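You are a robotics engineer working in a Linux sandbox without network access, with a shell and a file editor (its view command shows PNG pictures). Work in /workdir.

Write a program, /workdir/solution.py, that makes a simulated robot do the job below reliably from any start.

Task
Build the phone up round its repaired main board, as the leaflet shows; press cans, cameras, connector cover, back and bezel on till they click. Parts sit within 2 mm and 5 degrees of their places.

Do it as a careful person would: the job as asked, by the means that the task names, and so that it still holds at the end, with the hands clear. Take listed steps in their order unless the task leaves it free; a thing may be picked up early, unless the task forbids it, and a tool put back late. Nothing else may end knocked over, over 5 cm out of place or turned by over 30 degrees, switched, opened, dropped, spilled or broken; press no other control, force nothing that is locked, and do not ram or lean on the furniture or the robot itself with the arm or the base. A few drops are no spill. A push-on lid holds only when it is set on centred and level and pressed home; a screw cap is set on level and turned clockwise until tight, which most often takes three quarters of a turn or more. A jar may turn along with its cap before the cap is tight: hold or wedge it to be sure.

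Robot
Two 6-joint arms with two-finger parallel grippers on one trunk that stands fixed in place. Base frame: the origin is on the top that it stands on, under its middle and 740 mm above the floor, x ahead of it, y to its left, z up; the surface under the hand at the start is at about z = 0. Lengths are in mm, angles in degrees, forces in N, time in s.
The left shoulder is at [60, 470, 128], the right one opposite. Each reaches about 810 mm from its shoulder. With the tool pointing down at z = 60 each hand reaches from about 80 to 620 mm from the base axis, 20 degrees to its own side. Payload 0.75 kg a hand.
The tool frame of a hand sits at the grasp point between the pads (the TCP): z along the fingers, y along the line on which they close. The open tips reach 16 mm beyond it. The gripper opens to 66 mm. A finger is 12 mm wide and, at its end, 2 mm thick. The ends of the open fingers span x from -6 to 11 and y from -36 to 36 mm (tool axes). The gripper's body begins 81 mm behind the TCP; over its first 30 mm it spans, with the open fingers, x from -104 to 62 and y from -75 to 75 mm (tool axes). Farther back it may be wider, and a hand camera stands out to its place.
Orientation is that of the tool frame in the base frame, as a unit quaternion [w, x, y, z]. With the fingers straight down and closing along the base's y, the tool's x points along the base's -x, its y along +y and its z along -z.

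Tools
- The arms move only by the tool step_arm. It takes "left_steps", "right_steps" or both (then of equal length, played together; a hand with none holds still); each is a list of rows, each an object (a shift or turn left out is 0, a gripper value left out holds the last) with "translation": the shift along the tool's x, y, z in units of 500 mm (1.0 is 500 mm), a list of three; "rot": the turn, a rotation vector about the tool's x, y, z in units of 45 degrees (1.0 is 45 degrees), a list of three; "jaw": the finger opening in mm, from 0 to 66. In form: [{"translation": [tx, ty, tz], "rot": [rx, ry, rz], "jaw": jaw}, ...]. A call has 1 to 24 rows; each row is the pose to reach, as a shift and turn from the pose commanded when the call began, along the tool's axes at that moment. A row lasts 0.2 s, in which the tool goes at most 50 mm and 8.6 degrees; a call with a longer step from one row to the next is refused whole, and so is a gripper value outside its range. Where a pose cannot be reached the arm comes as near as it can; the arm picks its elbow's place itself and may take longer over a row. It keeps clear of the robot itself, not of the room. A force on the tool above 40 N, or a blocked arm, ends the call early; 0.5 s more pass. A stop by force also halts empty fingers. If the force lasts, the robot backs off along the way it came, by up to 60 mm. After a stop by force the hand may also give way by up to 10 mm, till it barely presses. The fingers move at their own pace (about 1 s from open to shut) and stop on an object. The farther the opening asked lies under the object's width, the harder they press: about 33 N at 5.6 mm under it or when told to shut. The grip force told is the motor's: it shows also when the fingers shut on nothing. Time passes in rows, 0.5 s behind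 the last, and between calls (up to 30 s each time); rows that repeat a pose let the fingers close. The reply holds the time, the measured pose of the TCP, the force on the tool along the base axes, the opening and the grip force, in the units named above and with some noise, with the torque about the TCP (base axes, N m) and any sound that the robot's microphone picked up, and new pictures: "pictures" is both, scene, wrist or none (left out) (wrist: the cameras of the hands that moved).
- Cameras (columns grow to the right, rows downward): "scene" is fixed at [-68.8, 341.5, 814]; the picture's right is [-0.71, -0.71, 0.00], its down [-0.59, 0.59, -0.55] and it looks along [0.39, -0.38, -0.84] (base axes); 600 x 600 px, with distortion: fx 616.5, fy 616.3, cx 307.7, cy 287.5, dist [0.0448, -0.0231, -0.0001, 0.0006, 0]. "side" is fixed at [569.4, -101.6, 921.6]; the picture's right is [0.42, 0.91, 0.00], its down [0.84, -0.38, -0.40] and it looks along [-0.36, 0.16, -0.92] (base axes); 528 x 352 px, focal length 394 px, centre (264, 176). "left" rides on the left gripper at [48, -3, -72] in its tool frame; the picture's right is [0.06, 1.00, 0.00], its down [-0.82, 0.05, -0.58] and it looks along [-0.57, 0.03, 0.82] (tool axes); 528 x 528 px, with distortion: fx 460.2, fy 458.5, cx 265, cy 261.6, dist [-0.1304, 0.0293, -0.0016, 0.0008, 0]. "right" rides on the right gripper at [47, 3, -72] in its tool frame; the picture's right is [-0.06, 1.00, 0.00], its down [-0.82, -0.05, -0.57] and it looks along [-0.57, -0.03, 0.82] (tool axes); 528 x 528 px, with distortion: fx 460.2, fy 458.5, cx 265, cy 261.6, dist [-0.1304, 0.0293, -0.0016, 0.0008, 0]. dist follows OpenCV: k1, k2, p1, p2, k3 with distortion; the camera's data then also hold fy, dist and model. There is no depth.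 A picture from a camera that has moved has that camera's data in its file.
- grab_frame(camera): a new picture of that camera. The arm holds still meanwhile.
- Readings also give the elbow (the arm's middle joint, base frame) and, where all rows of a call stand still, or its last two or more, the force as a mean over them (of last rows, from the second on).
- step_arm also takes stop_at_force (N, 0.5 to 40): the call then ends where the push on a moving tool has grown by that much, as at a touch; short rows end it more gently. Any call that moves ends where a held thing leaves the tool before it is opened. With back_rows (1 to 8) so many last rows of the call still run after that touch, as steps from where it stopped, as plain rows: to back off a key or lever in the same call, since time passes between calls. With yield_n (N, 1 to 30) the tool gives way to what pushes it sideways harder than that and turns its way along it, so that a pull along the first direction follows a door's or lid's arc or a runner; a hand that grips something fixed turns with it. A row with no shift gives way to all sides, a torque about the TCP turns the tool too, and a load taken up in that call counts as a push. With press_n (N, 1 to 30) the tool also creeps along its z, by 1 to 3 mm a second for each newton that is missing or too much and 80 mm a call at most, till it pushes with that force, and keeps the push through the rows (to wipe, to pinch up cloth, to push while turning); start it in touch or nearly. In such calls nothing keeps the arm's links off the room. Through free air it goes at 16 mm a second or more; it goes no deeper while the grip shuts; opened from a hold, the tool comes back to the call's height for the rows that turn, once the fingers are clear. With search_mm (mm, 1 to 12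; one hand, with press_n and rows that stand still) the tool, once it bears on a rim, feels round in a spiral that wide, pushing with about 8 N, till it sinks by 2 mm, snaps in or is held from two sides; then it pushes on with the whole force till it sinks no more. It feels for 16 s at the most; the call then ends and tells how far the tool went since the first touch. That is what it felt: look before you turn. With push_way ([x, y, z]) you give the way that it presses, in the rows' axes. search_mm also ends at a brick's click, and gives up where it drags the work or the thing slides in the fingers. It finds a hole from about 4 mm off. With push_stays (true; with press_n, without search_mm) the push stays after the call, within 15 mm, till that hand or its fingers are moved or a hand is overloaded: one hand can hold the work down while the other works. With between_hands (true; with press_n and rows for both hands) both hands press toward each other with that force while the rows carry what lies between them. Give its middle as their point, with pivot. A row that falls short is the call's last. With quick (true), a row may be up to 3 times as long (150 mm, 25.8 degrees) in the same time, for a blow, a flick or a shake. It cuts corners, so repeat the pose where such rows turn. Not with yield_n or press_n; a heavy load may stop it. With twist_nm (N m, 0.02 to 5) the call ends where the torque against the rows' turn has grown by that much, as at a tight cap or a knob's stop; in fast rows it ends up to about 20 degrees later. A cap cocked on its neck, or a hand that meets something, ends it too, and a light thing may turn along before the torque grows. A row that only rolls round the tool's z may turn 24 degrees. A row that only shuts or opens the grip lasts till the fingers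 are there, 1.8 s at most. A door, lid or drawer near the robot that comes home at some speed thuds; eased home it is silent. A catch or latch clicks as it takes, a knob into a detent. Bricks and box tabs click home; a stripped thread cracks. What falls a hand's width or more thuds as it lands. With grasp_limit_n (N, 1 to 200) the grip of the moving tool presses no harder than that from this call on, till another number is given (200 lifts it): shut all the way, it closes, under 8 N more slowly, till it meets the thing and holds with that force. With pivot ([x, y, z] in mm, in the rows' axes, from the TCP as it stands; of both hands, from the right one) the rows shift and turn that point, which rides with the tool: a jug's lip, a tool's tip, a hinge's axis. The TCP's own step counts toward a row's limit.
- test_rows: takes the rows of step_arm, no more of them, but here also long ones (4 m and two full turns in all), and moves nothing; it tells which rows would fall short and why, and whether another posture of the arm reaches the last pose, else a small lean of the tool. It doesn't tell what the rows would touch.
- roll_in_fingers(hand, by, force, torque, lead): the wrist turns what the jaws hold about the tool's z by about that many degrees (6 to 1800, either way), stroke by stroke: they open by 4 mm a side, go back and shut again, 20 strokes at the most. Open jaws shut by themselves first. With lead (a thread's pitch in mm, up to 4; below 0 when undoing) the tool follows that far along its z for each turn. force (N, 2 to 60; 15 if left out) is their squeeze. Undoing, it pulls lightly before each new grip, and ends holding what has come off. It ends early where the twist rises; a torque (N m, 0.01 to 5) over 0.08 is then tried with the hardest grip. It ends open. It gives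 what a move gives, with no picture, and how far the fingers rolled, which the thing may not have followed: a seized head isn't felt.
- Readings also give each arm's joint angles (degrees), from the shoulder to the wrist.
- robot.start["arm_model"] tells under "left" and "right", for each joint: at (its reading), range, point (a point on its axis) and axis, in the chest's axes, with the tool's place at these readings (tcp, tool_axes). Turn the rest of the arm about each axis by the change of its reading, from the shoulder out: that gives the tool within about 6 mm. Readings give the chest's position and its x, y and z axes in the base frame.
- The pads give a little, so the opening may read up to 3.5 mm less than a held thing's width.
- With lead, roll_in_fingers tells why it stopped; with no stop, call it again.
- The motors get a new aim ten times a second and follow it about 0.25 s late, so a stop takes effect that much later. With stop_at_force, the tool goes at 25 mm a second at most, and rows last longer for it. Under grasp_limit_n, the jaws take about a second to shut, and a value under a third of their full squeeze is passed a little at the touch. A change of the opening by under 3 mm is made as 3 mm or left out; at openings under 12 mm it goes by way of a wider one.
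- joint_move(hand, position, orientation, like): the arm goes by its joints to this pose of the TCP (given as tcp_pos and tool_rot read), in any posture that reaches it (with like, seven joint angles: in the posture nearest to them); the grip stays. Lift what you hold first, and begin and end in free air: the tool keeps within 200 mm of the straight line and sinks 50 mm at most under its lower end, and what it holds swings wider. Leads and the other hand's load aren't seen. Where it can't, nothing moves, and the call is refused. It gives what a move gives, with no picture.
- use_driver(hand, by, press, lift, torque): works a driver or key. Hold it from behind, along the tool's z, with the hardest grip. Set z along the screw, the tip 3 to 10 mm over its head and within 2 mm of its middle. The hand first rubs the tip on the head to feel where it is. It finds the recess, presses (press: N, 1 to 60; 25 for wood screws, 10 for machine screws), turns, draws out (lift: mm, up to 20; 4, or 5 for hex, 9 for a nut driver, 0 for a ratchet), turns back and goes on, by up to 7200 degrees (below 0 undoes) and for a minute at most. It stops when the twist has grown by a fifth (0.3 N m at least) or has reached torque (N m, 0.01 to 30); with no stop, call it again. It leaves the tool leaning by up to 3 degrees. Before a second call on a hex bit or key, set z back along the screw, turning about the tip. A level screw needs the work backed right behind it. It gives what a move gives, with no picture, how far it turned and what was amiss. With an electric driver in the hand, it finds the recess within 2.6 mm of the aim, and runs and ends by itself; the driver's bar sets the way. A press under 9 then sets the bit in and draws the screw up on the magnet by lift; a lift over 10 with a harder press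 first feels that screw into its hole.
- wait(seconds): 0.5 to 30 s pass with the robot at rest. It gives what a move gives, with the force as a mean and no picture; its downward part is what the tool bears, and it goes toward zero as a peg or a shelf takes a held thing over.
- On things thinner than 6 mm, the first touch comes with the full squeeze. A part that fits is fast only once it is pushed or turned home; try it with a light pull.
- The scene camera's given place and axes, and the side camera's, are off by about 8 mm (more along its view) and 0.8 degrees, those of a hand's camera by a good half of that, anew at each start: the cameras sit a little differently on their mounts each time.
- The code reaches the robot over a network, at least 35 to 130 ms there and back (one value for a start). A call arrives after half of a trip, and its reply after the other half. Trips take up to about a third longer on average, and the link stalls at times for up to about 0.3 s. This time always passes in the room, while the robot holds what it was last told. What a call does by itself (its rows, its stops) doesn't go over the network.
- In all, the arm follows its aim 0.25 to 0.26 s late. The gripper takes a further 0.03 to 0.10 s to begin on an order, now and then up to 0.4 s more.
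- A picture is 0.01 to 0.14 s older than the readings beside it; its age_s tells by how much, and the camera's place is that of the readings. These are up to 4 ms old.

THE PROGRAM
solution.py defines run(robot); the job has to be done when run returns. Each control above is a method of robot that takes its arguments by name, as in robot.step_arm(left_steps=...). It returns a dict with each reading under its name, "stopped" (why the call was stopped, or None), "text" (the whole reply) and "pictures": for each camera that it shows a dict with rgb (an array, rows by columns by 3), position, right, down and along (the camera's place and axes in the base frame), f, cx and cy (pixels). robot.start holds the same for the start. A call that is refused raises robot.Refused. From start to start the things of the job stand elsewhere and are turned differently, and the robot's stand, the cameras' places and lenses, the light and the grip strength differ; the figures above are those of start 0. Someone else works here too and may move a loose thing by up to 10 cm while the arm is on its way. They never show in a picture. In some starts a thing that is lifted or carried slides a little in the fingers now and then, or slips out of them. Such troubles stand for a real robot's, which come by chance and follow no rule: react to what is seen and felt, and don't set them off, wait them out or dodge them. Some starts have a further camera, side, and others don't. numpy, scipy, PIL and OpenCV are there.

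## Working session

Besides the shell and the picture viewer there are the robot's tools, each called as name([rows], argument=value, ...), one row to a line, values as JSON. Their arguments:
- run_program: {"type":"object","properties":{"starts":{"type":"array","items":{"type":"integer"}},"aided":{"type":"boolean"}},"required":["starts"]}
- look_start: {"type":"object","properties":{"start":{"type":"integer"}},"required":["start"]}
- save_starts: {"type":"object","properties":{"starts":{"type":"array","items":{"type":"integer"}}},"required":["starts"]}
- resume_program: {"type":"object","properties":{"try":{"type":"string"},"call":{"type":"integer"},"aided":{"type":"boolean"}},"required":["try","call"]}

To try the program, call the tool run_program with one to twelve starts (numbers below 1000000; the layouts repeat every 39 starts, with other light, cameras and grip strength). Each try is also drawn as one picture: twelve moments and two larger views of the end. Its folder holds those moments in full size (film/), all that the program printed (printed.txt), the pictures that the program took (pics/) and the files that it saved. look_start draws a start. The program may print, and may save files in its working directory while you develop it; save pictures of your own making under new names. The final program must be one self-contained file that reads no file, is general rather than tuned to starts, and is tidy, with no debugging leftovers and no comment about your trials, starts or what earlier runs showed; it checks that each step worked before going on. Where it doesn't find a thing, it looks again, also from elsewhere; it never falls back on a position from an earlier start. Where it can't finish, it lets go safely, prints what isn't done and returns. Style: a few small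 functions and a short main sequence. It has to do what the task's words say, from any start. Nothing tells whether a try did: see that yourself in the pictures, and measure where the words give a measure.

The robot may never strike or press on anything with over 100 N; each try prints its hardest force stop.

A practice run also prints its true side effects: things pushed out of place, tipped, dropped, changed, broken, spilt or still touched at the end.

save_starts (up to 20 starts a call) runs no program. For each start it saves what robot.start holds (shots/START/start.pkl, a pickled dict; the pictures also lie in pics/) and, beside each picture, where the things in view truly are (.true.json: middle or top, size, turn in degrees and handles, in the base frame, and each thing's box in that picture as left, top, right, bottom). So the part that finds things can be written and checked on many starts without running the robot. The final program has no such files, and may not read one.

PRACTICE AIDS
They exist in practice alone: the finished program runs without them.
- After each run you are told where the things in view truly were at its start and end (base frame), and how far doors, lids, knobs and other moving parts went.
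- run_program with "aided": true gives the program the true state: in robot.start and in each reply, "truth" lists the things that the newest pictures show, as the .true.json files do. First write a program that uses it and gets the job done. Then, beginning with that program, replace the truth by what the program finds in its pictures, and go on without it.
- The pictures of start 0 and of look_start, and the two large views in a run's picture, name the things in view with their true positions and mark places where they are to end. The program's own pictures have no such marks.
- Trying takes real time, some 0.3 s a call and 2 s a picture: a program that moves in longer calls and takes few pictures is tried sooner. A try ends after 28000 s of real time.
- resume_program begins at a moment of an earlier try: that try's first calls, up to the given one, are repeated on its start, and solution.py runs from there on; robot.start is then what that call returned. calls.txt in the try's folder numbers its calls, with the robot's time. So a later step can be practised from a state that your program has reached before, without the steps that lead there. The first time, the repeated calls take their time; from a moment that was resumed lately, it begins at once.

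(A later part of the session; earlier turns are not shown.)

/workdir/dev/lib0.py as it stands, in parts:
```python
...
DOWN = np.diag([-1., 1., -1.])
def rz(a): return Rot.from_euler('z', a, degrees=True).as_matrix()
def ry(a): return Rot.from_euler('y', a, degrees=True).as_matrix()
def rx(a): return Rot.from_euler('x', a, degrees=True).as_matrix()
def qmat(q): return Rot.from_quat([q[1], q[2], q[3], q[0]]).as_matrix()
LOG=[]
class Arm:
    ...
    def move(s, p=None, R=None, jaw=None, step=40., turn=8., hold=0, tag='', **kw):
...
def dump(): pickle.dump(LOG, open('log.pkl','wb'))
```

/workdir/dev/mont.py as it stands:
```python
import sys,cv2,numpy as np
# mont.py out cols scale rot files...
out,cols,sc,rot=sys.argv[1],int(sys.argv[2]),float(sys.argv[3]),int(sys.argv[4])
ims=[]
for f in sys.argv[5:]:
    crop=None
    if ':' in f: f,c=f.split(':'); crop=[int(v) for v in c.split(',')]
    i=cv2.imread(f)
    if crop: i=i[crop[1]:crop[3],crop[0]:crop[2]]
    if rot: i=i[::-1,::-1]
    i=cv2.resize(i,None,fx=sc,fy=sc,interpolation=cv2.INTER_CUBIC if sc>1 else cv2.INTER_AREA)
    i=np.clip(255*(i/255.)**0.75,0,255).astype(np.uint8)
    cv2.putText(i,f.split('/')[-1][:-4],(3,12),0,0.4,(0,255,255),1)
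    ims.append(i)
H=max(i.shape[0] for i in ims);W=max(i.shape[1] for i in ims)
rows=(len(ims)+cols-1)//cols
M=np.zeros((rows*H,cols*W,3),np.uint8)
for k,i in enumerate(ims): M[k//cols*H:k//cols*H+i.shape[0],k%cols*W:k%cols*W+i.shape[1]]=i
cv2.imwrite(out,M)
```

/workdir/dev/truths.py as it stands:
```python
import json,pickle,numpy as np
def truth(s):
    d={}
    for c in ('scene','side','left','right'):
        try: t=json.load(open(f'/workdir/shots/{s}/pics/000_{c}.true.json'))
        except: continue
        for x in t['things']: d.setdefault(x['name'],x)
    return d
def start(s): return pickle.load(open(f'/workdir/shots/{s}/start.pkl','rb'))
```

```bash
cd /workdir; cat > dev/kin.py <<'E'
SIGN = {'left': -1, 'right': 1}
UPPER, FORE, HAND, CRANK = 305.9, 300., 199.8, 11.3
FLANGE = np.array([[0, 0, 1.], [0, 1, 0], [-1, 0, 0]])
def shoulder(side): return np.array([60., -470.*SIGN[side], 128.])
def fk(side, q):
    s = SIGN[side]
    A = rz(s*q[0]); B = A @ ry(q[1]+q[2]-90)
    w = shoulder(side) + A @ ry(q[1]+CRANK-90)[:, 0]*UPPER + B[:, 0]*FORE
    R = B @ rx(s*q[3]) @ ry(q[4]) @ rx(s*q[5]) @ FLANGE
    return w + R[:, 2]*HAND, R
def ik(side, p, R):
    s = SIGN[side]
    w = np.array(p) - R[:, 2]*HAND - shoulder(side); d = np.linalg.norm(w)
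    if d > UPPER+FORE: return None
    head = np.degrees(np.arctan2(w[1], w[0]))
    bend = np.degrees(np.arccos((d*d-UPPER**2-FORE**2)/(2*UPPER*FORE)))
    up = np.degrees(np.arcsin(w[2]/d) + np.arccos((UPPER**2+d*d-FORE**2)/(2*UPPER*d)))
    q1, q2 = 90-CRANK-up, bend+CRANK
    a, b, c = Rot.from_matrix((rz(head) @ ry(q1+q2-90)).T @ R @ FLANGE.T).as_euler('XYX', degrees=True)
    return np.array([s*head, q1, q2, s*a, b, s*c])
def reach_ok(side,p,R):
    q=ik(side,p,R)
    return q is not None and q[1]<69 and 20<q[2]<170 and q[4]<124 and abs(q[5])<172
E
cat > dev/t.py <<'E'
exec(open('dev/lib0.py').read()); exec(open('dev/kin.py').read())
L=pickle.load(open('runs/006_start1/log.pkl','rb'))
np.set_printoptions(precision=2,suppress=True,linewidth=150)
for l in L[-8:]:
    s=l['side']; r=l['r']; q=np.array(r[s+'_joint angles'])[[0,1,3,4,5,6]]
    p,R=fk(s,q); qc=ik(s,l['cp'],l['cR'])
    print(p-r[s+'_tcp_pos'], Rot.from_matrix(R.T@qmat(r[s+'_tool_rot'])).as_rotvec(degrees=True), 'q-qc',q-qc)
for P in ([423,-50,30],[403,-50,30],[353,-50,30],[423,0,30],[300,-50,30]):
  for yaw,t in ((0,0),(0,-10),(0,-20),(-90,-10),(-90,-15),(-90,-20),(-90,-25),(90,15),(90,20),(90,25)):
    R=rz(yaw)@ry(t)@DOWN; q=ik('left',np.array(P)-16*R[:,2],R); print(P,yaw,t,q)
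E
python3 dev/t.py
```

```text
[-0.3   0.35 -0.59] [ 0.04 -0.17 -0.08] q-qc [ 0.31 -0.5   0.49 -0.1   0.    0.31]
[-0.36 -0.37 -0.56] [ 0.   -0.17 -0.07] q-qc [-0.01  1.3  -0.6   0.1   0.5  -0.11]
[ 0.   -0.2  -0.54] [ 0.03 -0.18 -0.06] q-qc [-0.12 -0.26  0.02  0.1   0.23 -0.32]
[ 0.12 -0.01 -0.27] [-0.01 -0.02  0.01] q-qc [ 0.13 -0.35  0.34  0.1   0.11  0.13]
[ 0.39 -0.31 -0.  ] [-0.1  -0.06 -0.03] q-qc [ 0.26  1.72 -0.86  0.2   0.74  0.16]
[ 0.24 -0.21 -0.12] [-0.04  0.01  0.05] q-qc [-0.    1.28 -0.79  0.18 -0.04  0.2 ]
[-0.19  0.15 -0.  ] [ 0.03 -0.1  -0.03] q-qc [-0.02  1.16 -0.38  0.11  0.29 -0.11]
[-0.01 -0.45  0.13] [-0.04 -0.11 -0.08] q-qc [-0.11  0.44  0.56  0.4  -0.3  -0.71]
[423, -50, 30] 0 0 None
[423, -50, 30] 0 -10 None
[423, -50, 30] 0 -20 [ 60.92  64.41  19.98 -17.44  85.78  60.71]
[423, -50, 30] -90 -10 None
[423, -50, 30] -90 -15 [ 51.97  59.83  27.97   9.31  80.41 -38.63]
[423, -50, 30] -90 -20 [ 50.87  53.31  41.73  13.3   69.71 -42.09]
[423, -50, 30] -90 -25 [ 49.75  49.29  50.82  18.1   61.54 -46.35]
[423, -50, 30] 90 15 [ 51.97  59.83  27.97   9.31  80.41 141.37]
[423, -50, 30] 90 20 [ 50.87  53.31  41.73  13.3   69.71 137.91]
[423, -50, 30] 90 25 [ 49.75  49.29  50.82  18.1   61.54 133.65]
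[403, -50, 30] 0 0 None
[403, -50, 30] 0 -10 None
[403, -50, 30] 0 -20 [ 62.63  57.7   33.22 -17.96  80.08  64.35]
[403, -50, 30] -90 -10 [ 54.59  62.19  22.54   5.78  87.11 -35.29]
[403, -50, 30] -90 -15 [ 53.54  53.89  39.53   9.18  74.61 -37.98]
[403, -50, 30] -90 -20 [ 52.45  49.22  49.55  13.22  65.72 -41.36]
[403, -50, 30] -90 -25 [ 51.34  45.85  57.31  18.11  58.14 -45.73]
[403, -50, 30] 90 15 [ 53.54  53.89  39.53   9.18  74.61 142.02]
[403, -50, 30] 90 20 [ 52.45  49.22  49.55  13.22  65.72 138.64]
[403, -50, 30] 90 25 [ 51.34  45.85  57.31  18.11  58.14 134.27]
[353, -50, 30] 0 0 None
[353, -50, 30] 0 -10 [63.83 54.74 37.11 -9.02 83.78 64.47]
[353, -50, 30] 0 -20 [ 67.14  49.68  48.68 -19.09  74.45  71.14]
[353, -50, 30] -90 -10 [ 58.73  49.34  47.44   5.36  74.71 -32.3 ]
[353, -50, 30] -90 -15 [ 57.74  45.08  56.25   8.69  66.15 -34.91]
[353, -50, 30] -90 -20 [ 56.71  41.74  63.56  12.73  58.42 -38.42]
[353, -50, 30] -90 -25 [ 55.66  39.08  69.89  17.78  51.35 -43.09]
[353, -50, 30] 90 15 [ 57.74  45.08  56.25   8.69  66.15 145.09]
[353, -50, 30] 90 20 [ 56.71  41.74  63.56  12.73  58.42 141.58]
[353, -50, 30] 90 25 [ 55.66  39.08  69.89  17.78  51.35 136.91]
[423, 0, 30] 0 0 [52.32 65.25 15.81  0.   98.94 52.32]
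[423, 0, 30] 0 -10 [55.29 51.76 42.85 -8.34 79.77 56.37]
[423, 0, 30] 0 -20 [ 58.4   46.15  55.34 -18.22  68.72  63.59]
[423, 0, 30] -90 -10 [ 49.99  49.39  47.35   6.62  75.66 -41.22]
[423, 0, 30] -90 -15 [ 48.77  45.56  55.35  10.6   68.04 -44.26]
[423, 0, 30] -90 -20 [ 47.5   42.56  62.04  15.28  61.25 -48.21]
[423, 0, 30] -90 -25 [ 46.22  40.2   67.84  20.86  55.2  -53.24]
[423, 0, 30] 90 15 [ 48.77  45.56  55.35  10.6   68.04 135.74]
[423, 0, 30] 90 20 [ 47.5   42.56  62.04  15.28  61.25 131.79]
[423, 0, 30] 90 25 [ 46.22  40.2   67.84  20.86  55.2  126.76]
[300, -50, 30] 0 0 [65.22 52.03 41.7  -0.   86.27 65.22]
[300, -50, 30] 0 -10 [68.72 47.39 51.13 -9.52 77.98 70.42]
[300, -50, 30] 0 -20 [ 72.28  44.63  58.19 -20.04  71.94  77.67]
[300, -50, 30] -90 -10 [ 63.56  42.37  60.48   4.78  68.25 -27.87]
[300, -50, 30] -90 -15 [ 62.66  38.88  67.67   7.87  60.3  -30.46]
[300, -50, 30] -90 -20 [ 61.72  35.99  74.03  11.74  52.79 -33.98]
[300, -50, 30] -90 -25 [ 60.76  33.62  79.75  16.75  45.73 -38.77]
[300, -50, 30] 90 15 [ 62.66  38.88  67.67   7.87  60.3  149.54]
[300, -50, 30] 90 20 [ 61.72  35.99  74.03  11.74  52.79 146.02]
[300, -50, 30] 90 25 [ 60.76  33.62  79.75  16.75  45.73 141.23]
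```

```bash
cd /workdir; cat > dev/e2.py <<'E'
def run(robot):
    L, R = Arm(robot,'left'), Arm(robot,'right')
    T={t['name']:t for t in robot.start['truth']}
    def go(arm,p,Rt,**kw):
        if not reach_ok(arm.side,p,Rt): print('no',p,ik(arm.side,p,Rt)); return
        r=arm.move(p,Rt,**kw)
        print(kw.get('tag'),arm.side,arm.cp.round(1),arm.p,r['stopped'],[k for k in r if 'reach' in k])
    def look(arm,pt,yaw,pitch,dist,tag):
        Rt=rz(yaw)@ry(pitch)@DOWN
        al=Rt@np.array([-0.57,0,0.82]); up=Rt@np.array([0.82,0,0.57])
        cam=np.array(pt)-(al+0.1*up)*dist
        go(arm,cam-Rt@np.array([48,0,-72]),Rt,pictures='wrist',hold=1,tag=tag)
    go(L,[250,380,280],DOWN)
    c=np.array(T['open phone frame']['centre'],float)
    go(R,[300,-40,140],DOWN)
    look(R,c,0,20,190,'frame')
    for dx in (-50,0,50): look(R,c+[dx,0,0],0,25,130,'frame')
    look(R,c+[-45,0,0],0,-15,135,'frame')
    look(R,c+[45,0,0],0,-15,135,'frame')
    look(R,c+[-35,-20,0],90,-5,130,'side')
    look(R,c+[-35,-32,0],90,-35,125,'side')
    look(R,c+[40,-10,0],90,-5,130,'side')
    go(R,R.cp+[0,0,50],DOWN)
    look(R,c+[-35,0,0],-90,15,130,'side')
    look(R,c+[40,0,0],-90,15,130,'side')
    go(R,R.cp+[0,-50,50],DOWN)
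    for n in ('sim card carrier','camera bezel','teal phone back','charging coil plate','flat phone battery'):
        look(R,T[n]['centre'],-12,10,125 if n[0] in 'sc' else 170 if n[0]=='t' else 130,n)
    look(R,T['sim card carrier']['centre'],78,-20,135,'sim')
    look(R,T['charging coil plate']['centre'],78,-30,150,'sim')
    go(R,[250,-100,150],rz(90)@ry(-50)@DOWN)
    # fingers seen by the other hand
    go(L,[250,60,130],DOWN,jaw=20,hold=4,pictures='wrist')
    go(R,[250,-20,110],rz(90)@ry(-55)@DOWN,pictures='wrist',hold=2)
    go(L,[250,60,130],rz(-90)@DOWN,hold=2); robot.grab_frame(camera='right')
    go(L,[250,60,130],rz(-90)@DOWN,jaw=0,hold=4,pictures='wrist'); robot.grab_frame(camera='right')
    dump()
E
cat dev/lib0.py dev/kin.py dev/e2.py > solution.py
```

```text
(no output)
```

run_program(starts=[1], aided=true)

```text
start 1: the program ran to its end; ended at 50 s after 28 calls; force stops 0; side effects: none; picture: runs/007_start1/film.png
truly, at the start (base frame, mm): repaired main board middle [245.0, 223.0, 16.0], turned -103.0 degrees; phone earpiece middle [344.0, 116.0, 15.0], turned -103.0 degrees; coin motor middle [227.0, 145.0, 15.0], turned -103.0 degrees; loudspeaker box middle [416.0, 190.0, 16.0], turned -103.0 degrees; small charging board middle [401.0, 121.0, 15.0], turned -103.0 degrees; flat phone battery middle [242.0, -165.0, 15.0], turned -102.0 degrees; charging coil plate middle [320.0, -182.0, 13.0], turned -102.0 degrees; sim card carrier middle [406.0, -188.0, 15.0], turned -102.0 degrees; large shield can middle [310.0, 218.0, 14.0], turned -103.0 degrees; small shield can middle [300.0, 174.0, 14.0], turned -103.0 degrees; connector cover middle [290.0, 128.0, 14.0], turned -103.0 degrees; large camera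 middle [364.0, 206.0, 15.0], turned -103.0 degrees; small camera middle [354.0, 163.0, 15.0], turned -103.0 degrees; teal phone back middle [271.0, -269.0, 14.0], turned -102.0 degrees; camera bezel middle [396.0, -259.0, 14.0], turned -102.0 degrees; open phone frame middle [308.0, 0.0, 27.0], turned -90.0 degrees
truly, at the end (base frame, mm): repaired main board middle [245.0, 223.0, 16.0], turned -103.0 degrees; phone earpiece middle [344.0, 116.0, 15.0], turned -103.0 degrees; coin motor middle [227.0, 145.0, 15.0], turned -103.0 degrees; loudspeaker box middle [416.0, 190.0, 16.0], turned -103.0 degrees; small charging board middle [401.0, 121.0, 15.0], turned -103.0 degrees; flat phone battery middle [242.0, -165.0, 15.0], turned -102.0 degrees; charging coil plate middle [320.0, -182.0, 13.0], turned -102.0 degrees; sim card carrier middle [406.0, -188.0, 15.0], turned -102.0 degrees; large shield can middle [310.0, 218.0, 14.0], turned -103.0 degrees; small shield can middle [300.0, 174.0, 14.0], turned -103.0 degrees; connector cover middle [290.0, 128.0, 14.0], turned -103.0 degrees; large camera middle [364.0, 206.0, 15.0], turned -103.0 degrees; small camera middle [354.0, 163.0, 15.0], turned -103.0 degrees; teal phone back middle [271.0, -269.0, 14.0], turned -102.0 degrees; camera bezel middle [396.0, -259.0, 14.0], turned -102.0 degrees; open phone frame middle [308.0, 0.0, 27.0], turned -90.0 degrees
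None left [250. 380. 280.] [254.4 376.9 282.3] None []
None right [300. -40. 140.] [301.3 -43.4 127.8] None []
frame right [298.3   0.  131.2] [298.   -0.3 137.4] None []
frame right [261.8   0.   71.6] [264.   -2.8  64.3] None []
frame right [311.8  -0.   71.6] [310.3   1.   77.4] None []
no [361.76080094   0.          71.59921609] None
frame right [233.7   0.   67.2] [234.2  -1.   56.2] None []
frame right [323.7  -0.   67.2] [323.9  -1.   72.8] None []
side right [273.  -39.   67.5] [273.5 -38.   56.7] None []
side right [273.  -64.2  50.4] [271.5 -63.6  44. ] None []
side right [348.  -29.   67.5] [348.1 -30.2  73.3] None []
None right [348.  -29.  117.5] [348.2 -31.  122.7] None []
side right [273.    4.   71.6] [274.    2.4  59.8] None []
side right [348.    4.   71.6] [345.7   3.2  78.1] None []
None right [348.  -46.  121.6] [348.9 -46.6 108.8] None []
sim card carrier right [ 399.9 -186.7   54.3] [ 398.2 -186.4   47.6] None []
camera bezel right [ 389.9 -257.7   53.3] [ 386.  -256.6   46.7] None []
teal phone back right [ 250.4 -264.6   96. ] [ 252.9 -264.7   94.4] None []
charging coil plate right [ 313.9 -180.7   52.3] [ 312.2 -183.4   57.3] None []
flat phone battery right [ 234.3 -163.4   59.1] [ 234.7 -165.4   54.3] None []
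sim right [ 399.2 -220.    52.5] [ 396.4 -219.3   56.9] None []
sim right [ 309.3 -232.5   52. ] [ 310.4 -232.7   50.5] None []
None right [ 250. -100.  150.] [ 250.4 -105.1  143. ] None []
None left [250.  60. 130.] [250.7  63.7 129.7] None []
None right [250. -20. 110.] [248.2 -24.  113.9] None []
None left [250.  60. 130.] [251.   61.7 130.2] None []
None left [250.  60. 130.] [250.9  61.6 130.2] None []
```

```bash
cd /workdir; ls runs/007_start1/pics/*.png | xargs -n1 basename | tr '\n' ' '
```

```text
000_left.png 000_right.png 000_scene.png 000_side.png 003_right.png 004_right.png 006_right.png 007_right.png 008_right.png 009_right.png 011_right.png 012_right.png 015_right.png 016_right.png 019_right.png 020_right.png 021_right.png 022_right.png 024_right.png 025_right.png 026_right.png 029_left.png 030_right.png 033_right.png 034_left.png 036_right.png 
```

```bash
cd /workdir; P=runs/007_start1/pics; python3 dev/mont.py dev/m.png 3 1 1 $P/{003,004,006,007,008,009,011,012,015}_right.png
```

```text
(no output)
```

View /workdir/dev/m.png

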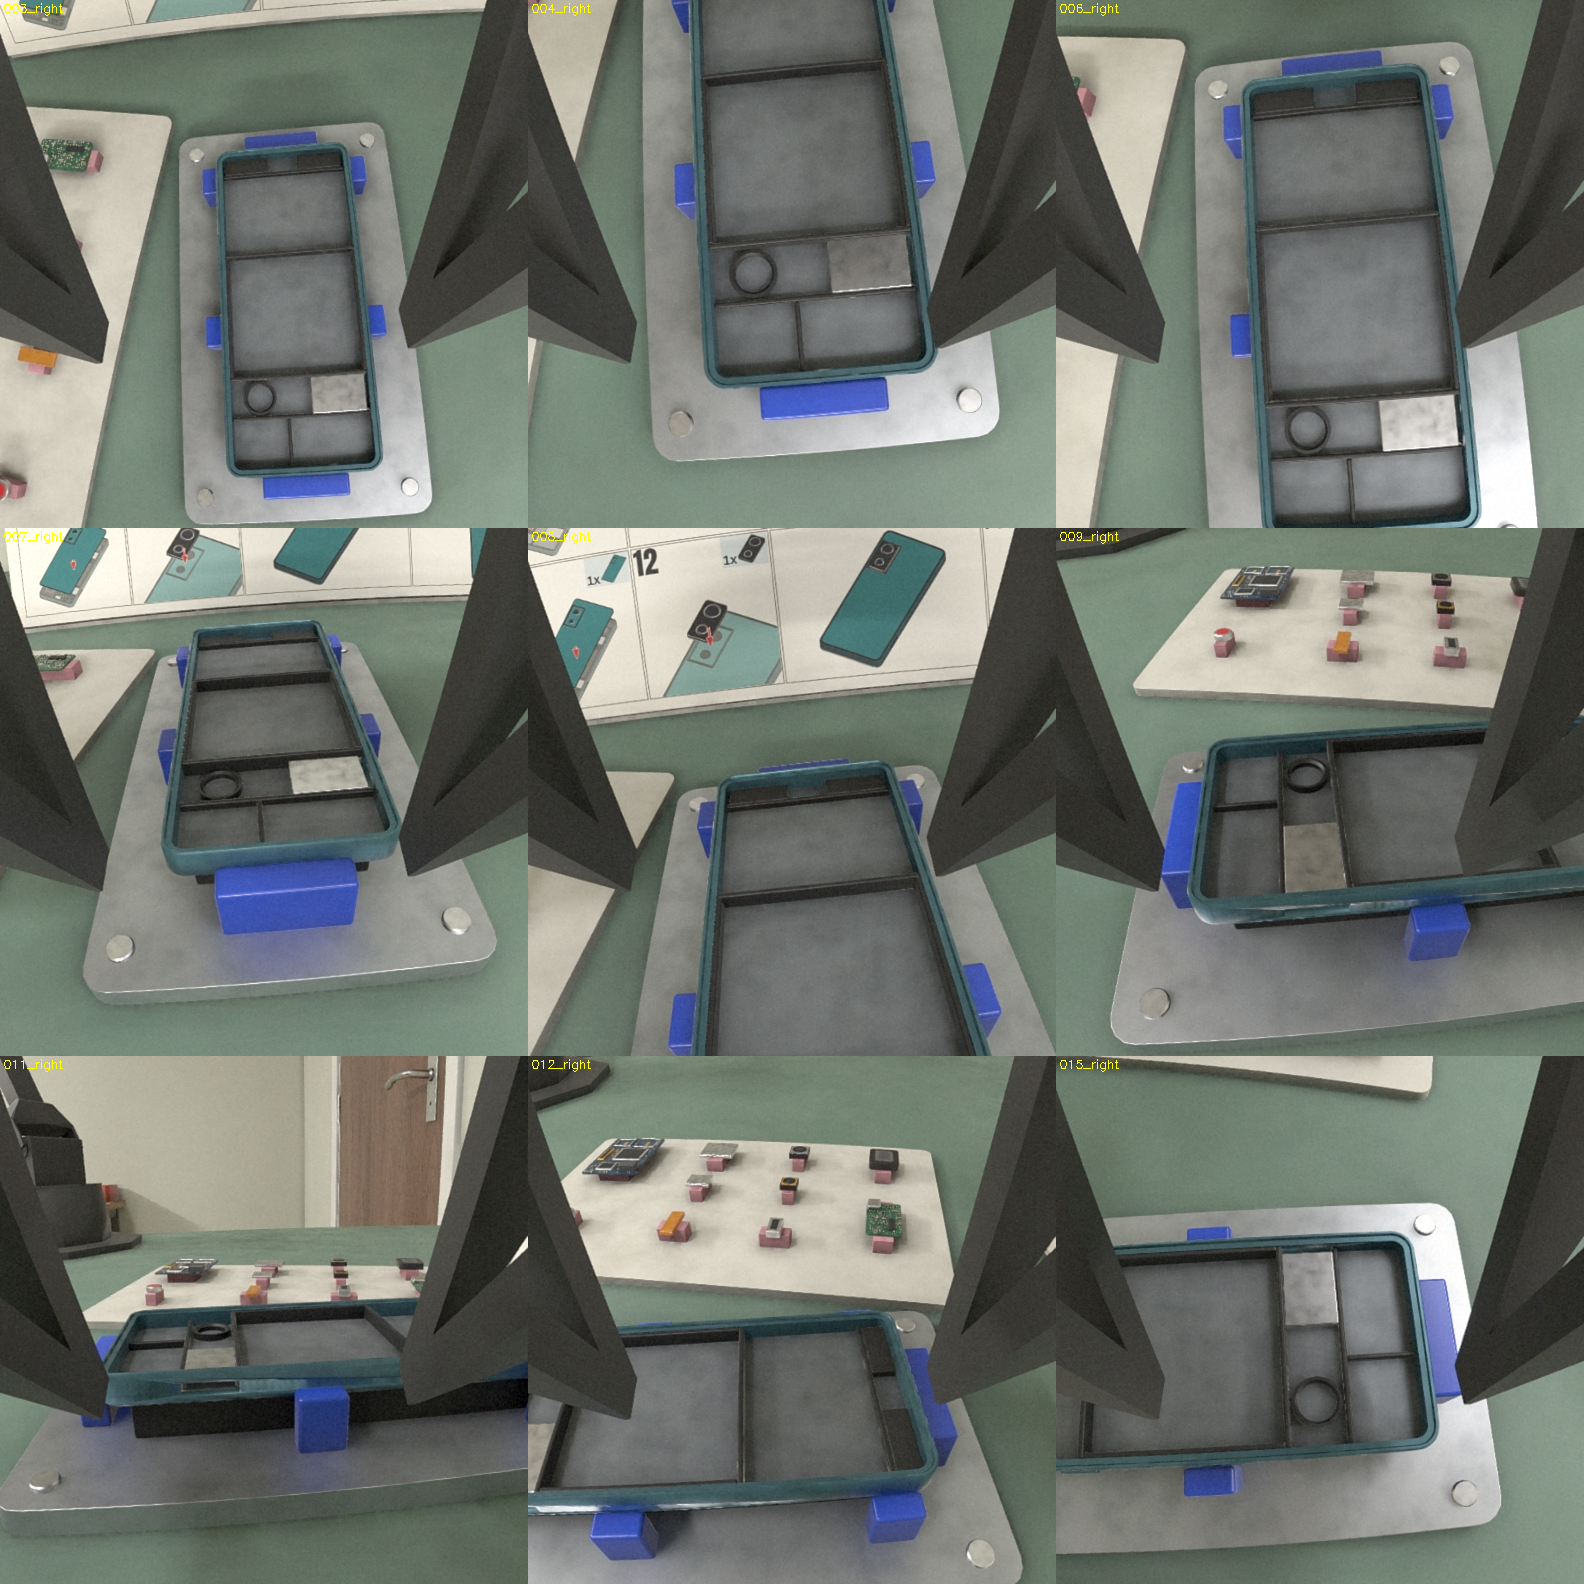

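```bash
cd /workdir; P=runs/007_start1/pics; python3 dev/mont.py dev/m.png 4 0.85 1 $P/{019,020,021,022,024,025,026}_right.png $P/029_left.png $P/{030,033}_right.png $P/034_left.png $P/036_right.png
```

```text
(no output)
```

View /workdir/dev/m.png

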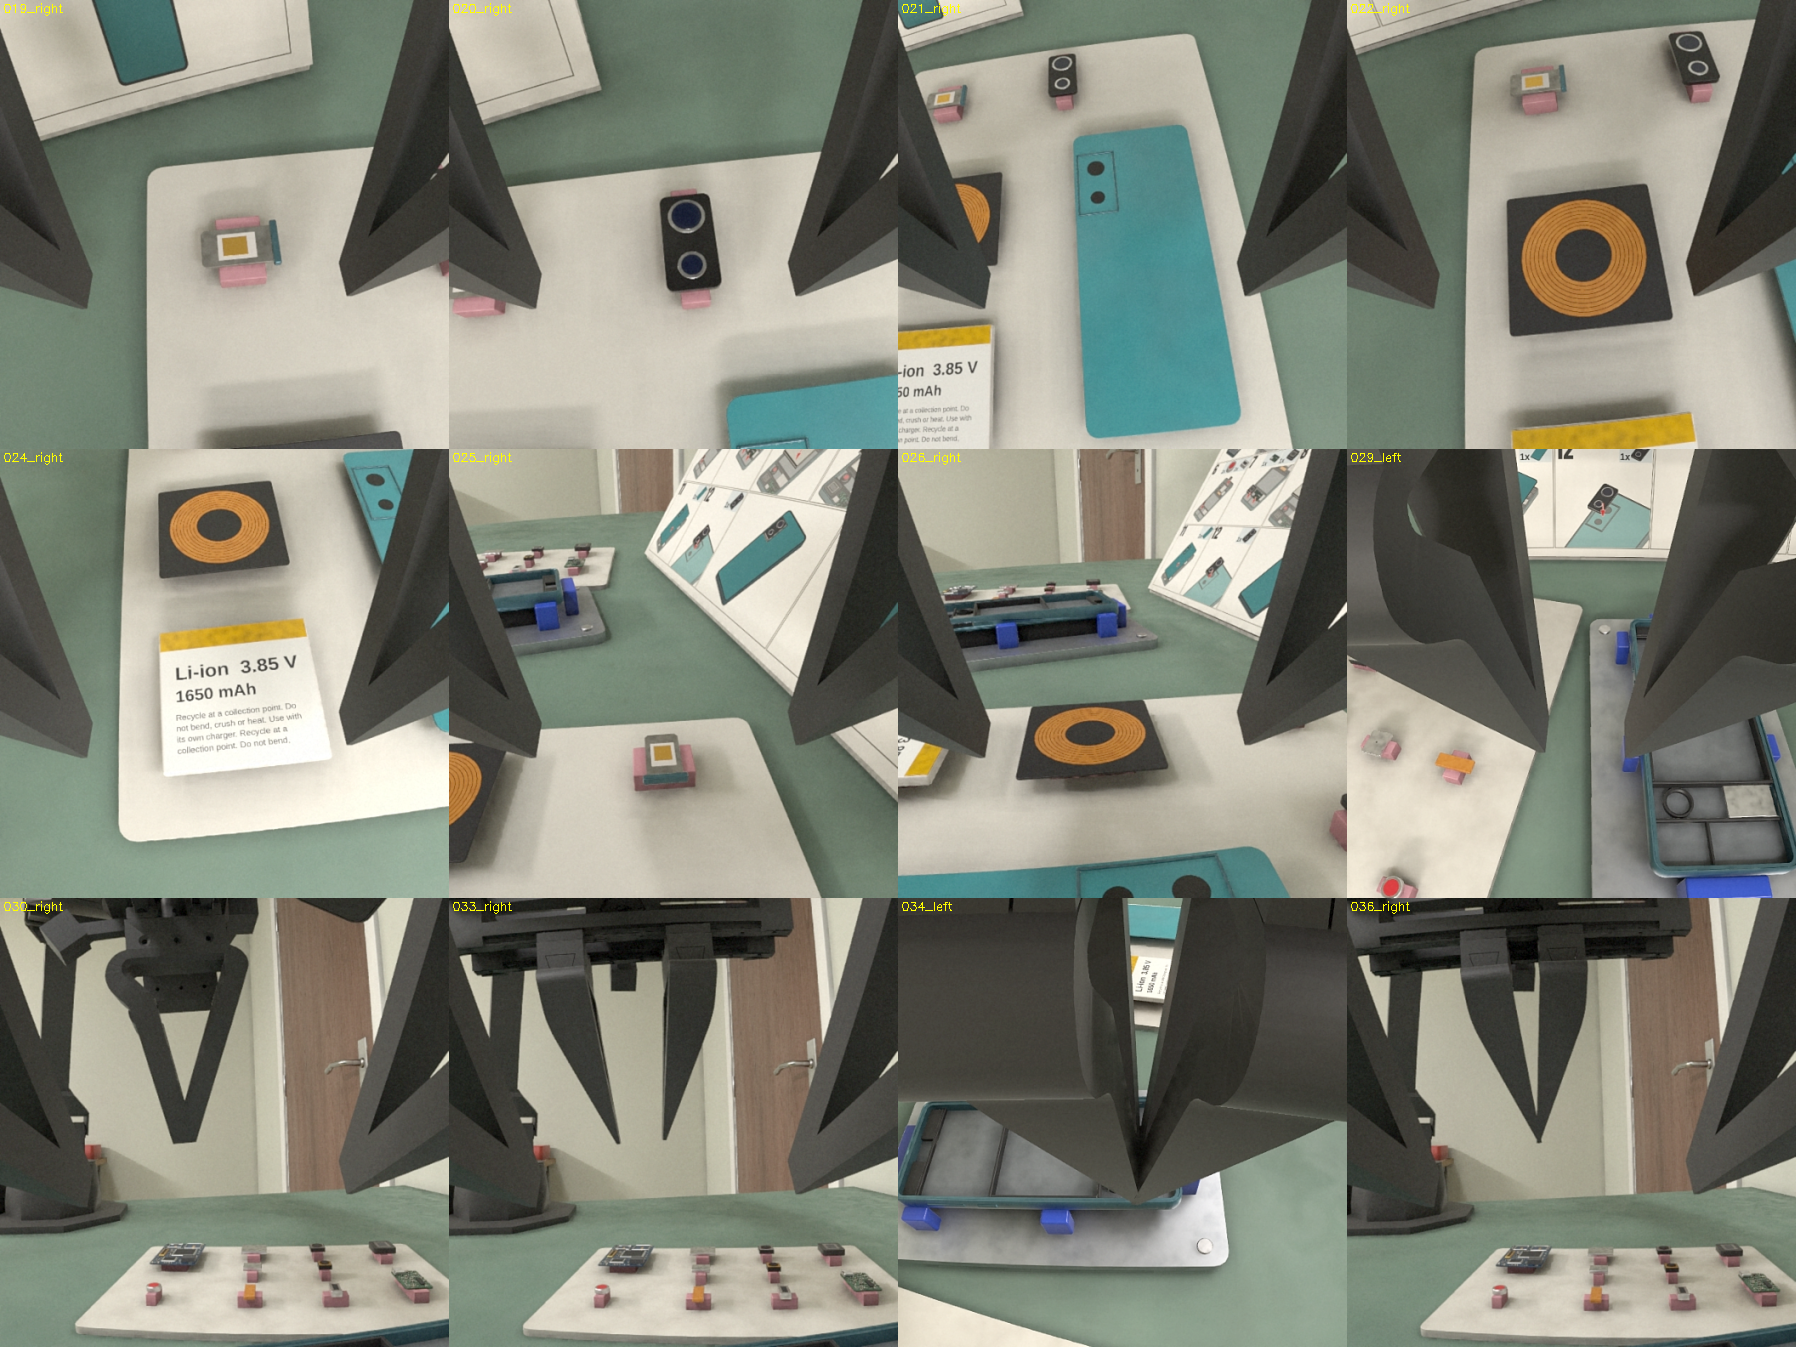

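```bash
cd /workdir; cat > dev/e3.py <<'E'
def run(robot):
    L, R = Arm(robot,'left'), Arm(robot,'right')
    R.move([250,-330,220],DOWN)
    Rt=rz(-90)@ry(-15)@DOWN
    L.move([330,20,90],Rt,jaw=20,hold=3)
    q0=ik('left',L.cp,L.cR)
    for j in range(6):
        amp=[0.3,0.5,0.5,0.4,0.4,0.4][j]
        for k in [1,2,3,4,5,6,5,4,3,2,1,0,-1,-2,-3,-4,-5,-6,-4,-2,0,2,4,0]:
            q=q0.copy(); q[j]+=k*amp
            L.move(*fk('left',q),tag=f'j{j}')
    L.move(hold=10,tag='hold')
    r=robot.wait(seconds=5); LOG.append(dict(LOG[-1],r=r))
    r=robot.grab_frame(camera='left'); print(r.keys(), r['text'])
    dump()
E
cat dev/lib0.py dev/kin.py dev/e3.py > solution.py; python3 -c "
exec(open('dev/lib0.py').read())
import sys; sys.path.insert(0,'dev')
from truths import *
for s in (0,1,2,3):
  st=start(s)
  for h in ('left','right'):
    R=qmat(st[h+'_tool_rot']); c=st['pictures'][h]
    print(h,(R.T@(np.array(c['position'])-st[h+'_tcp_pos'])).round(2),(R.T@c['right']).round(3),(R.T@c['along']).round(3),c['f'],c['cx'],c['cy'])
"
```

```text
left [ 48.62  -3.17 -70.83] [ 0.06   0.998 -0.002] [-0.573  0.036  0.819] 460.2 265.0 261.6
right [ 47.79   3.24 -71.75] [-0.059  0.998 -0.001] [-0.572 -0.033  0.819] 460.2 265.0 261.6
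left [ 47.63  -4.43 -71.05] [ 0.059  0.998 -0.   ] [-0.573  0.034  0.819] 460.2 265.0 261.6
right [ 47.99   2.57 -71.83] [-0.06   0.998  0.002] [-0.574 -0.036  0.818] 460.2 265.0 261.6
left [ 47.27  -2.17 -71.04] [0.061 0.998 0.   ] [-0.574  0.035  0.818] 460.2 265.0 261.6
right [ 47.12   2.93 -71.66] [-0.06   0.998 -0.001] [-0.574 -0.034  0.818] 460.2 265.0 261.6
left [ 48.12  -1.57 -70.92] [ 0.06   0.998 -0.003] [-0.572  0.038  0.819] 460.2 265.0 261.6
right [ 47.53   3.52 -72.05] [-0.059  0.998 -0.   ] [-0.573 -0.033  0.819] 460.2 265.0 261.6
```

run_program(starts=[1])

```text
start 1: the program ran to its end; ended at 124 s after 149 calls; force stops 0; side effects: none; picture: runs/008_start1/film.png
truly, at the start (base frame, mm): repaired main board middle [245.0, 223.0, 16.0], turned -103.0 degrees; phone earpiece middle [344.0, 116.0, 15.0], turned -103.0 degrees; coin motor middle [227.0, 145.0, 15.0], turned -103.0 degrees; loudspeaker box middle [416.0, 190.0, 16.0], turned -103.0 degrees; small charging board middle [401.0, 121.0, 15.0], turned -103.0 degrees; flat phone battery middle [242.0, -165.0, 15.0], turned -102.0 degrees; charging coil plate middle [320.0, -182.0, 13.0], turned -102.0 degrees; sim card carrier middle [406.0, -188.0, 15.0], turned -102.0 degrees; large shield can middle [310.0, 218.0, 14.0], turned -103.0 degrees; small shield can middle [300.0, 174.0, 14.0], turned -103.0 degrees; connector cover middle [290.0, 128.0, 14.0], turned -103.0 degrees; large camera middle [364.0, 206.0, 15.0], turned -103.0 degrees; small camera middle [354.0, 163.0, 15.0], turned -103.0 degrees; teal phone back middle [271.0, -269.0, 14.0], turned -102.0 degrees; camera bezel middle [396.0, -259.0, 14.0], turned -102.0 degrees; open phone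 frame middle [308.0, 0.0, 27.0], turned -90.0 degrees
truly, at the end (base frame, mm): repaired main board middle [245.0, 223.0, 16.0], turned -103.0 degrees; phone earpiece middle [344.0, 116.0, 15.0], turned -103.0 degrees; coin motor middle [227.0, 145.0, 15.0], turned -103.0 degrees; loudspeaker box middle [416.0, 190.0, 16.0], turned -103.0 degrees; small charging board middle [401.0, 121.0, 15.0], turned -103.0 degrees; flat phone battery middle [242.0, -165.0, 15.0], turned -102.0 degrees; charging coil plate middle [320.0, -182.0, 13.0], turned -102.0 degrees; sim card carrier middle [406.0, -188.0, 15.0], turned -102.0 degrees; large shield can middle [310.0, 218.0, 14.0], turned -103.0 degrees; small shield can middle [300.0, 174.0, 14.0], turned -103.0 degrees; connector cover middle [290.0, 128.0, 14.0], turned -103.0 degrees; large camera middle [364.0, 206.0, 15.0], turned -103.0 degrees; small camera middle [354.0, 163.0, 15.0], turned -103.0 degrees; teal phone back middle [271.0, -269.0, 14.0], turned -102.0 degrees; camera bezel middle [396.0, -259.0, 14.0], turned -102.0 degrees; open phone frame middle [308.0, 0.0, 27.0], turned -90.0 degrees
dict_keys(['stopped', 'text', 'taken', 'pictures']) taken
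```

```bash
cd /workdir; cat > dev/t.py <<'E'
exec(open('dev/lib0.py').read()); exec(open('dev/kin.py').read())
L=pickle.load(open('runs/008_start1/log.pkl','rb'))
np.set_printoptions(precision=2,suppress=True,linewidth=200)
for j in range(6):
    ls=[l for l in L if l['tag']==f'j{j}']
    qc=np.array([ik('left',l['cp'],l['cR']) for l in ls]); qm=np.array([ik('left',l['r']['left_tcp_pos'],qmat(l['r']['left_tool_rot'])) for l in ls])
    q0=qc[-1]
    print(j,'cmd',qc[:,j]-q0[j]); print('  mes',qm[:,j]-q0[j]); print('  others range',np.ptp(qm,axis=0))
for l in L[-3:]: print(l['r']['clock'],l['r']['left_tcp_pos'],l['r']['left_force'])
E
python3 dev/t.py
```

```text
0 cmd [ 0.3  0.6  0.9  1.2  1.5  1.8  1.5  1.2  0.9  0.6  0.3  0.  -0.3 -0.6 -0.9 -1.2 -1.5 -1.8 -1.2 -0.6  0.   0.6  1.2  0. ]
  mes [ 0.04  0.38  0.68  0.97  1.29  1.69  1.66  1.29  1.19  0.82  0.64  0.21 -0.04 -0.37 -0.68 -1.01 -1.27 -1.79 -1.5  -0.72 -0.26  0.43  0.94  0.11]
  others range [3.49 0.33 0.44 0.59 0.59 0.5 ]
1 cmd [ 0.5  1.   1.5  2.   2.5  3.   2.5  2.   1.5  1.   0.5  0.  -0.5 -1.  -1.5 -2.  -2.5 -3.  -2.  -1.   0.   1.   2.   0. ]
  mes [ 0.23  0.79  1.31  1.62  2.21  2.73  2.68  2.63  2.67  2.65  2.35  2.03  1.43  0.74  0.48 -0.31 -0.65 -0.91 -0.94 -0.96 -0.25  0.6   1.71  1.75]
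  others range [0.22 3.69 0.45 0.43 0.62 0.44]
2 cmd [ 0.5  1.   1.5  2.   2.5  3.   2.5  2.   1.5  1.   0.5 -0.  -0.5 -1.  -1.5 -2.  -2.5 -3.  -2.  -1.   0.   1.   2.   0. ]
  mes [ 0.09  0.33  0.74  1.82  2.03  2.46  2.46  2.31  1.98  1.37  0.86  0.47  0.08 -0.4  -1.39 -1.54 -1.96 -2.56 -2.3  -1.59 -0.42  0.86  1.6   0.32]
  others range [0.11 0.63 5.03 0.37 0.62 0.54]
3 cmd [ 0.4  0.8  1.2  1.6  2.   2.4  2.   1.6  1.2  0.8  0.4  0.  -0.4 -0.8 -1.2 -1.6 -2.  -2.4 -1.6 -0.8 -0.   0.8  1.6  0. ]
  mes [ 0.03  0.52  1.01  1.4   1.53  2.    1.75  1.39  1.25  1.    0.35 -0.03 -0.37 -0.78 -1.19 -1.7  -2.07 -2.47 -1.95 -1.31 -0.31  0.32  0.99  0.25]
  others range [0.08 0.31 0.31 4.47 0.58 0.36]
4 cmd [ 0.4  0.8  1.2  1.6  2.   2.4  2.   1.6  1.2  0.8  0.4 -0.  -0.4 -0.8 -1.2 -1.6 -2.  -2.4 -1.6 -0.8  0.   0.8  1.6  0. ]
  mes [ 0.41  0.59  1.03  1.91  2.4   2.44  2.46  2.17  1.91  1.73  1.14  0.77  0.48  0.07 -0.42 -1.11 -1.45 -1.56 -1.78 -0.51  0.17  0.52  1.79  0.88]
  others range [0.16 0.21 0.38 0.44 4.24 0.4 ]
5 cmd [ 0.4  0.8  1.2  1.6  2.   2.4  2.   1.6  1.2  0.8  0.4 -0.  -0.4 -0.8 -1.2 -1.6 -2.  -2.4 -1.6 -0.8  0.   0.8  1.6  0. ]
  mes [-0.08  0.52  0.66  0.84  1.7   1.6   1.61  1.75  1.27  1.23  0.56  0.2  -0.12 -0.69 -0.68 -1.72 -1.72 -1.97 -1.76 -1.34 -0.39  0.68  1.65  0.22]
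  others range [0.13 0.18 0.49 0.52 0.79 3.71]
115.4 [331.2, 22.6, 84.4] [0.6, -0.1, -1.5]
118.1 [331.2, 22.6, 84.6] [0.6, -0.5, -0.6]
123.7 [331.0, 22.7, 85.1] [0.0, -1.1, -1.3]
```

```bash
cd /workdir; cat > dev/t.py <<'E'
exec(open('dev/lib0.py').read()); exec(open('dev/kin.py').read())
L=pickle.load(open('runs/008_start1/log.pkl','rb'))
np.set_printoptions(precision=2,suppress=True,linewidth=220)
J=[0,1,3,4,5,6]
for j in range(6):
    ls=[l for l in L if l['tag']==f'j{j}']
    qc=np.array([ik('left',l['cp'],l['cR']) for l in ls]); qm=np.array([np.array(l['r']['left_joint angles'])[J] for l in ls])
    q0=qc[-1]
    print(j,'mes-cmd',qm[:,j]-qc[:,j]); print('  others range',np.ptp(qm,axis=0))
ls=[l for l in L if l['tag']=='j5']
print(np.array([l['r']['left_tcp_pos']+l['r']['left_force'] for l in ls])[::2].T)
print(np.array([l['r']['right_tcp_pos']+l['r']['right_tool_rot'] for l in L[20:]]).std(0)*100)
print(np.array([l['r']['right_tcp_pos']+l['r']['right_joint angles'] for l in L[0:140:12]]))
d=np.array([np.r_[fk('left',np.array(l['r']['left_joint angles'])[J])[0]-l['r']['left_tcp_pos'], Rot.from_matrix(fk('left',np.array(l['r']['left_joint angles'])[J])[1].T@qmat(l['r']['left_tool_rot'])).as_rotvec(degrees=True)] for l in L]); print(d.mean(0),d.std(0))
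E
python3 dev/t.py
```

```text
0 mes-cmd [-0.27 -0.27 -0.17 -0.27 -0.17 -0.07  0.13  0.13  0.33  0.23  0.33  0.23  0.23  0.23  0.23  0.13  0.23  0.03 -0.27 -0.17 -0.27 -0.17 -0.27  0.13]
  others range [3.5 0.3 0.2 0.3 0.4 0.4]
1 mes-cmd [-0.16 -0.16 -0.16 -0.26 -0.16 -0.26  0.34  0.84  1.34  1.74  1.94  2.14  2.14  1.84  2.04  1.74  1.94  2.14  1.14  0.14 -0.16 -0.26 -0.16  1.84]
  others range [0.2 3.7 0.3 0.3 0.5 0.3]
2 mes-cmd [-0.41 -0.71 -0.71 -0.31 -0.61 -0.61 -0.11  0.29  0.39  0.29  0.19  0.29  0.29  0.39  0.09  0.39  0.49  0.39 -0.41 -0.71 -0.51 -0.21 -0.61  0.29]
  others range [0.1 0.5 5.  0.4 0.6 0.6]
3 mes-cmd [-0.38 -0.28 -0.28 -0.28 -0.58 -0.48 -0.28 -0.28  0.12  0.12 -0.08 -0.08 -0.08 -0.08  0.02 -0.08 -0.08 -0.08 -0.38 -0.58 -0.38 -0.48 -0.58  0.22]
  others range [0.1 0.3 0.3 4.4 0.4 0.4]
4 mes-cmd [ 0.05 -0.05  0.05  0.35  0.55  0.15  0.55  0.65  0.85  0.95  0.85  0.85  0.85  1.05  0.85  0.55  0.55  0.85  0.05  0.35  0.15 -0.15  0.25  0.95]
  others range [0.  0.2 0.2 0.4 4.1 0.3]
5 mes-cmd [-0.58 -0.28 -0.48 -0.68 -0.38 -0.78 -0.38  0.12  0.02  0.32  0.22  0.12  0.32  0.22  0.52 -0.18  0.22  0.42 -0.18 -0.48 -0.28 -0.18 -0.08  0.22]
  others range [0.  0.1 0.3 0.4 0.7 3.7]
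[[329.3 329.9 330.6 330.8 331.3 331.4 330.9 331.3 330.6 330.4 330.8 330.8]
 [ 22.8  22.5  21.9  21.8  21.4  22.1  22.6  22.6  22.1  23.1  22.7  22.6]
 [ 83.9  84.3  84.7  85.1  85.1  83.9  83.8  83.8  83.9  83.7  84.   84.2]
 [ -2.6  -1.8  -4.5  -4.1   1.2   7.8   4.1   3.5   3.5  -3.6  -0.9   0. ]
 [  5.3   2.3   7.4   6.1  -1.3 -12.4  -5.6  -4.   -5.9   5.4   1.2   0.7]
 [ -2.   -0.5  -3.9  -3.2  -2.1   3.2   0.8   0.3   0.1  -3.8  -0.9  -2. ]]
[31.4  15.71 67.23  0.12  0.05  0.    0.09]
[[ 252.2 -326.7  221.3   36.4  -22.8    0.   114.1    0.3   88.4   36.4]
 [ 250.5 -329.7  220.    36.1  -23.2    0.   114.7    0.4   88.5   36.2]
 [ 250.3 -330.2  220.3   36.   -23.4    0.   114.7    0.4   88.5   36.2]
 [ 249.8 -330.5  220.7   36.   -23.5    0.   114.8    0.4   88.5   36.2]
 [ 249.6 -330.7  221.    36.   -23.6    0.   114.8    0.4   88.6   36.2]
 [ 249.7 -330.7  221.3   36.   -23.7    0.   114.8    0.4   88.6   36.2]
 [ 249.6 -330.8  221.6   36.   -23.8    0.   114.8    0.4   88.6   36.2]
 [ 249.5 -330.8  221.8   36.   -23.8    0.   114.8    0.4   88.6   36.1]
 [ 249.3 -330.6  222.    36.   -23.9    0.   114.8    0.4   88.6   36.1]
 [ 249.3 -330.7  222.1   36.   -23.9    0.   114.8    0.4   88.6   36.1]
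 [ 249.2 -330.7  222.3   36.   -23.9    0.   114.8    0.4   88.6   36.1]
 [ 249.2 -330.7  222.3   36.   -23.9    0.   114.8    0.4   88.6   36.1]]
[ 0.13 -0.23 -0.35 -0.01 -0.05 -0.05] [0.29 0.26 0.33 0.06 0.06 0.05]
```

```bash
cd /workdir; cat > dev/e3.py <<'E'
def run(robot):
    L, R = Arm(robot,'left'), Arm(robot,'right')
    Rt=rz(-90)@ry(-15)@DOWN
    L.move([300,120,90],Rt,jaw=20,hold=3)
    r=robot.wait(seconds=20); LOG.append(dict(LOG[-1],r=r,tag='w20'))
    for k in range(8): L.move(tag='zero')
    for k in range(8): L.move(L.cp+[0.05*(-1)**k,0,0],tag='tiny')
    for k in range(8): L.move(R=L.cR@rz(0.4*(-1)**k),tag='rotz')
    for k in range(6): L.move(L.cp+[0,1,0],tag='y1')
    for k in range(6): L.move(hold=4,tag='hold4')
    L.move(L.cp+[0,0,-30],step=5,tag='down')
    for k in range(8):
        r=robot.wait(seconds=1); LOG.append(dict(LOG[-1],r=r,tag='w1'))
    dump()
E
cat dev/lib0.py dev/kin.py dev/e3.py > solution.py
```

```text
(no output)
```

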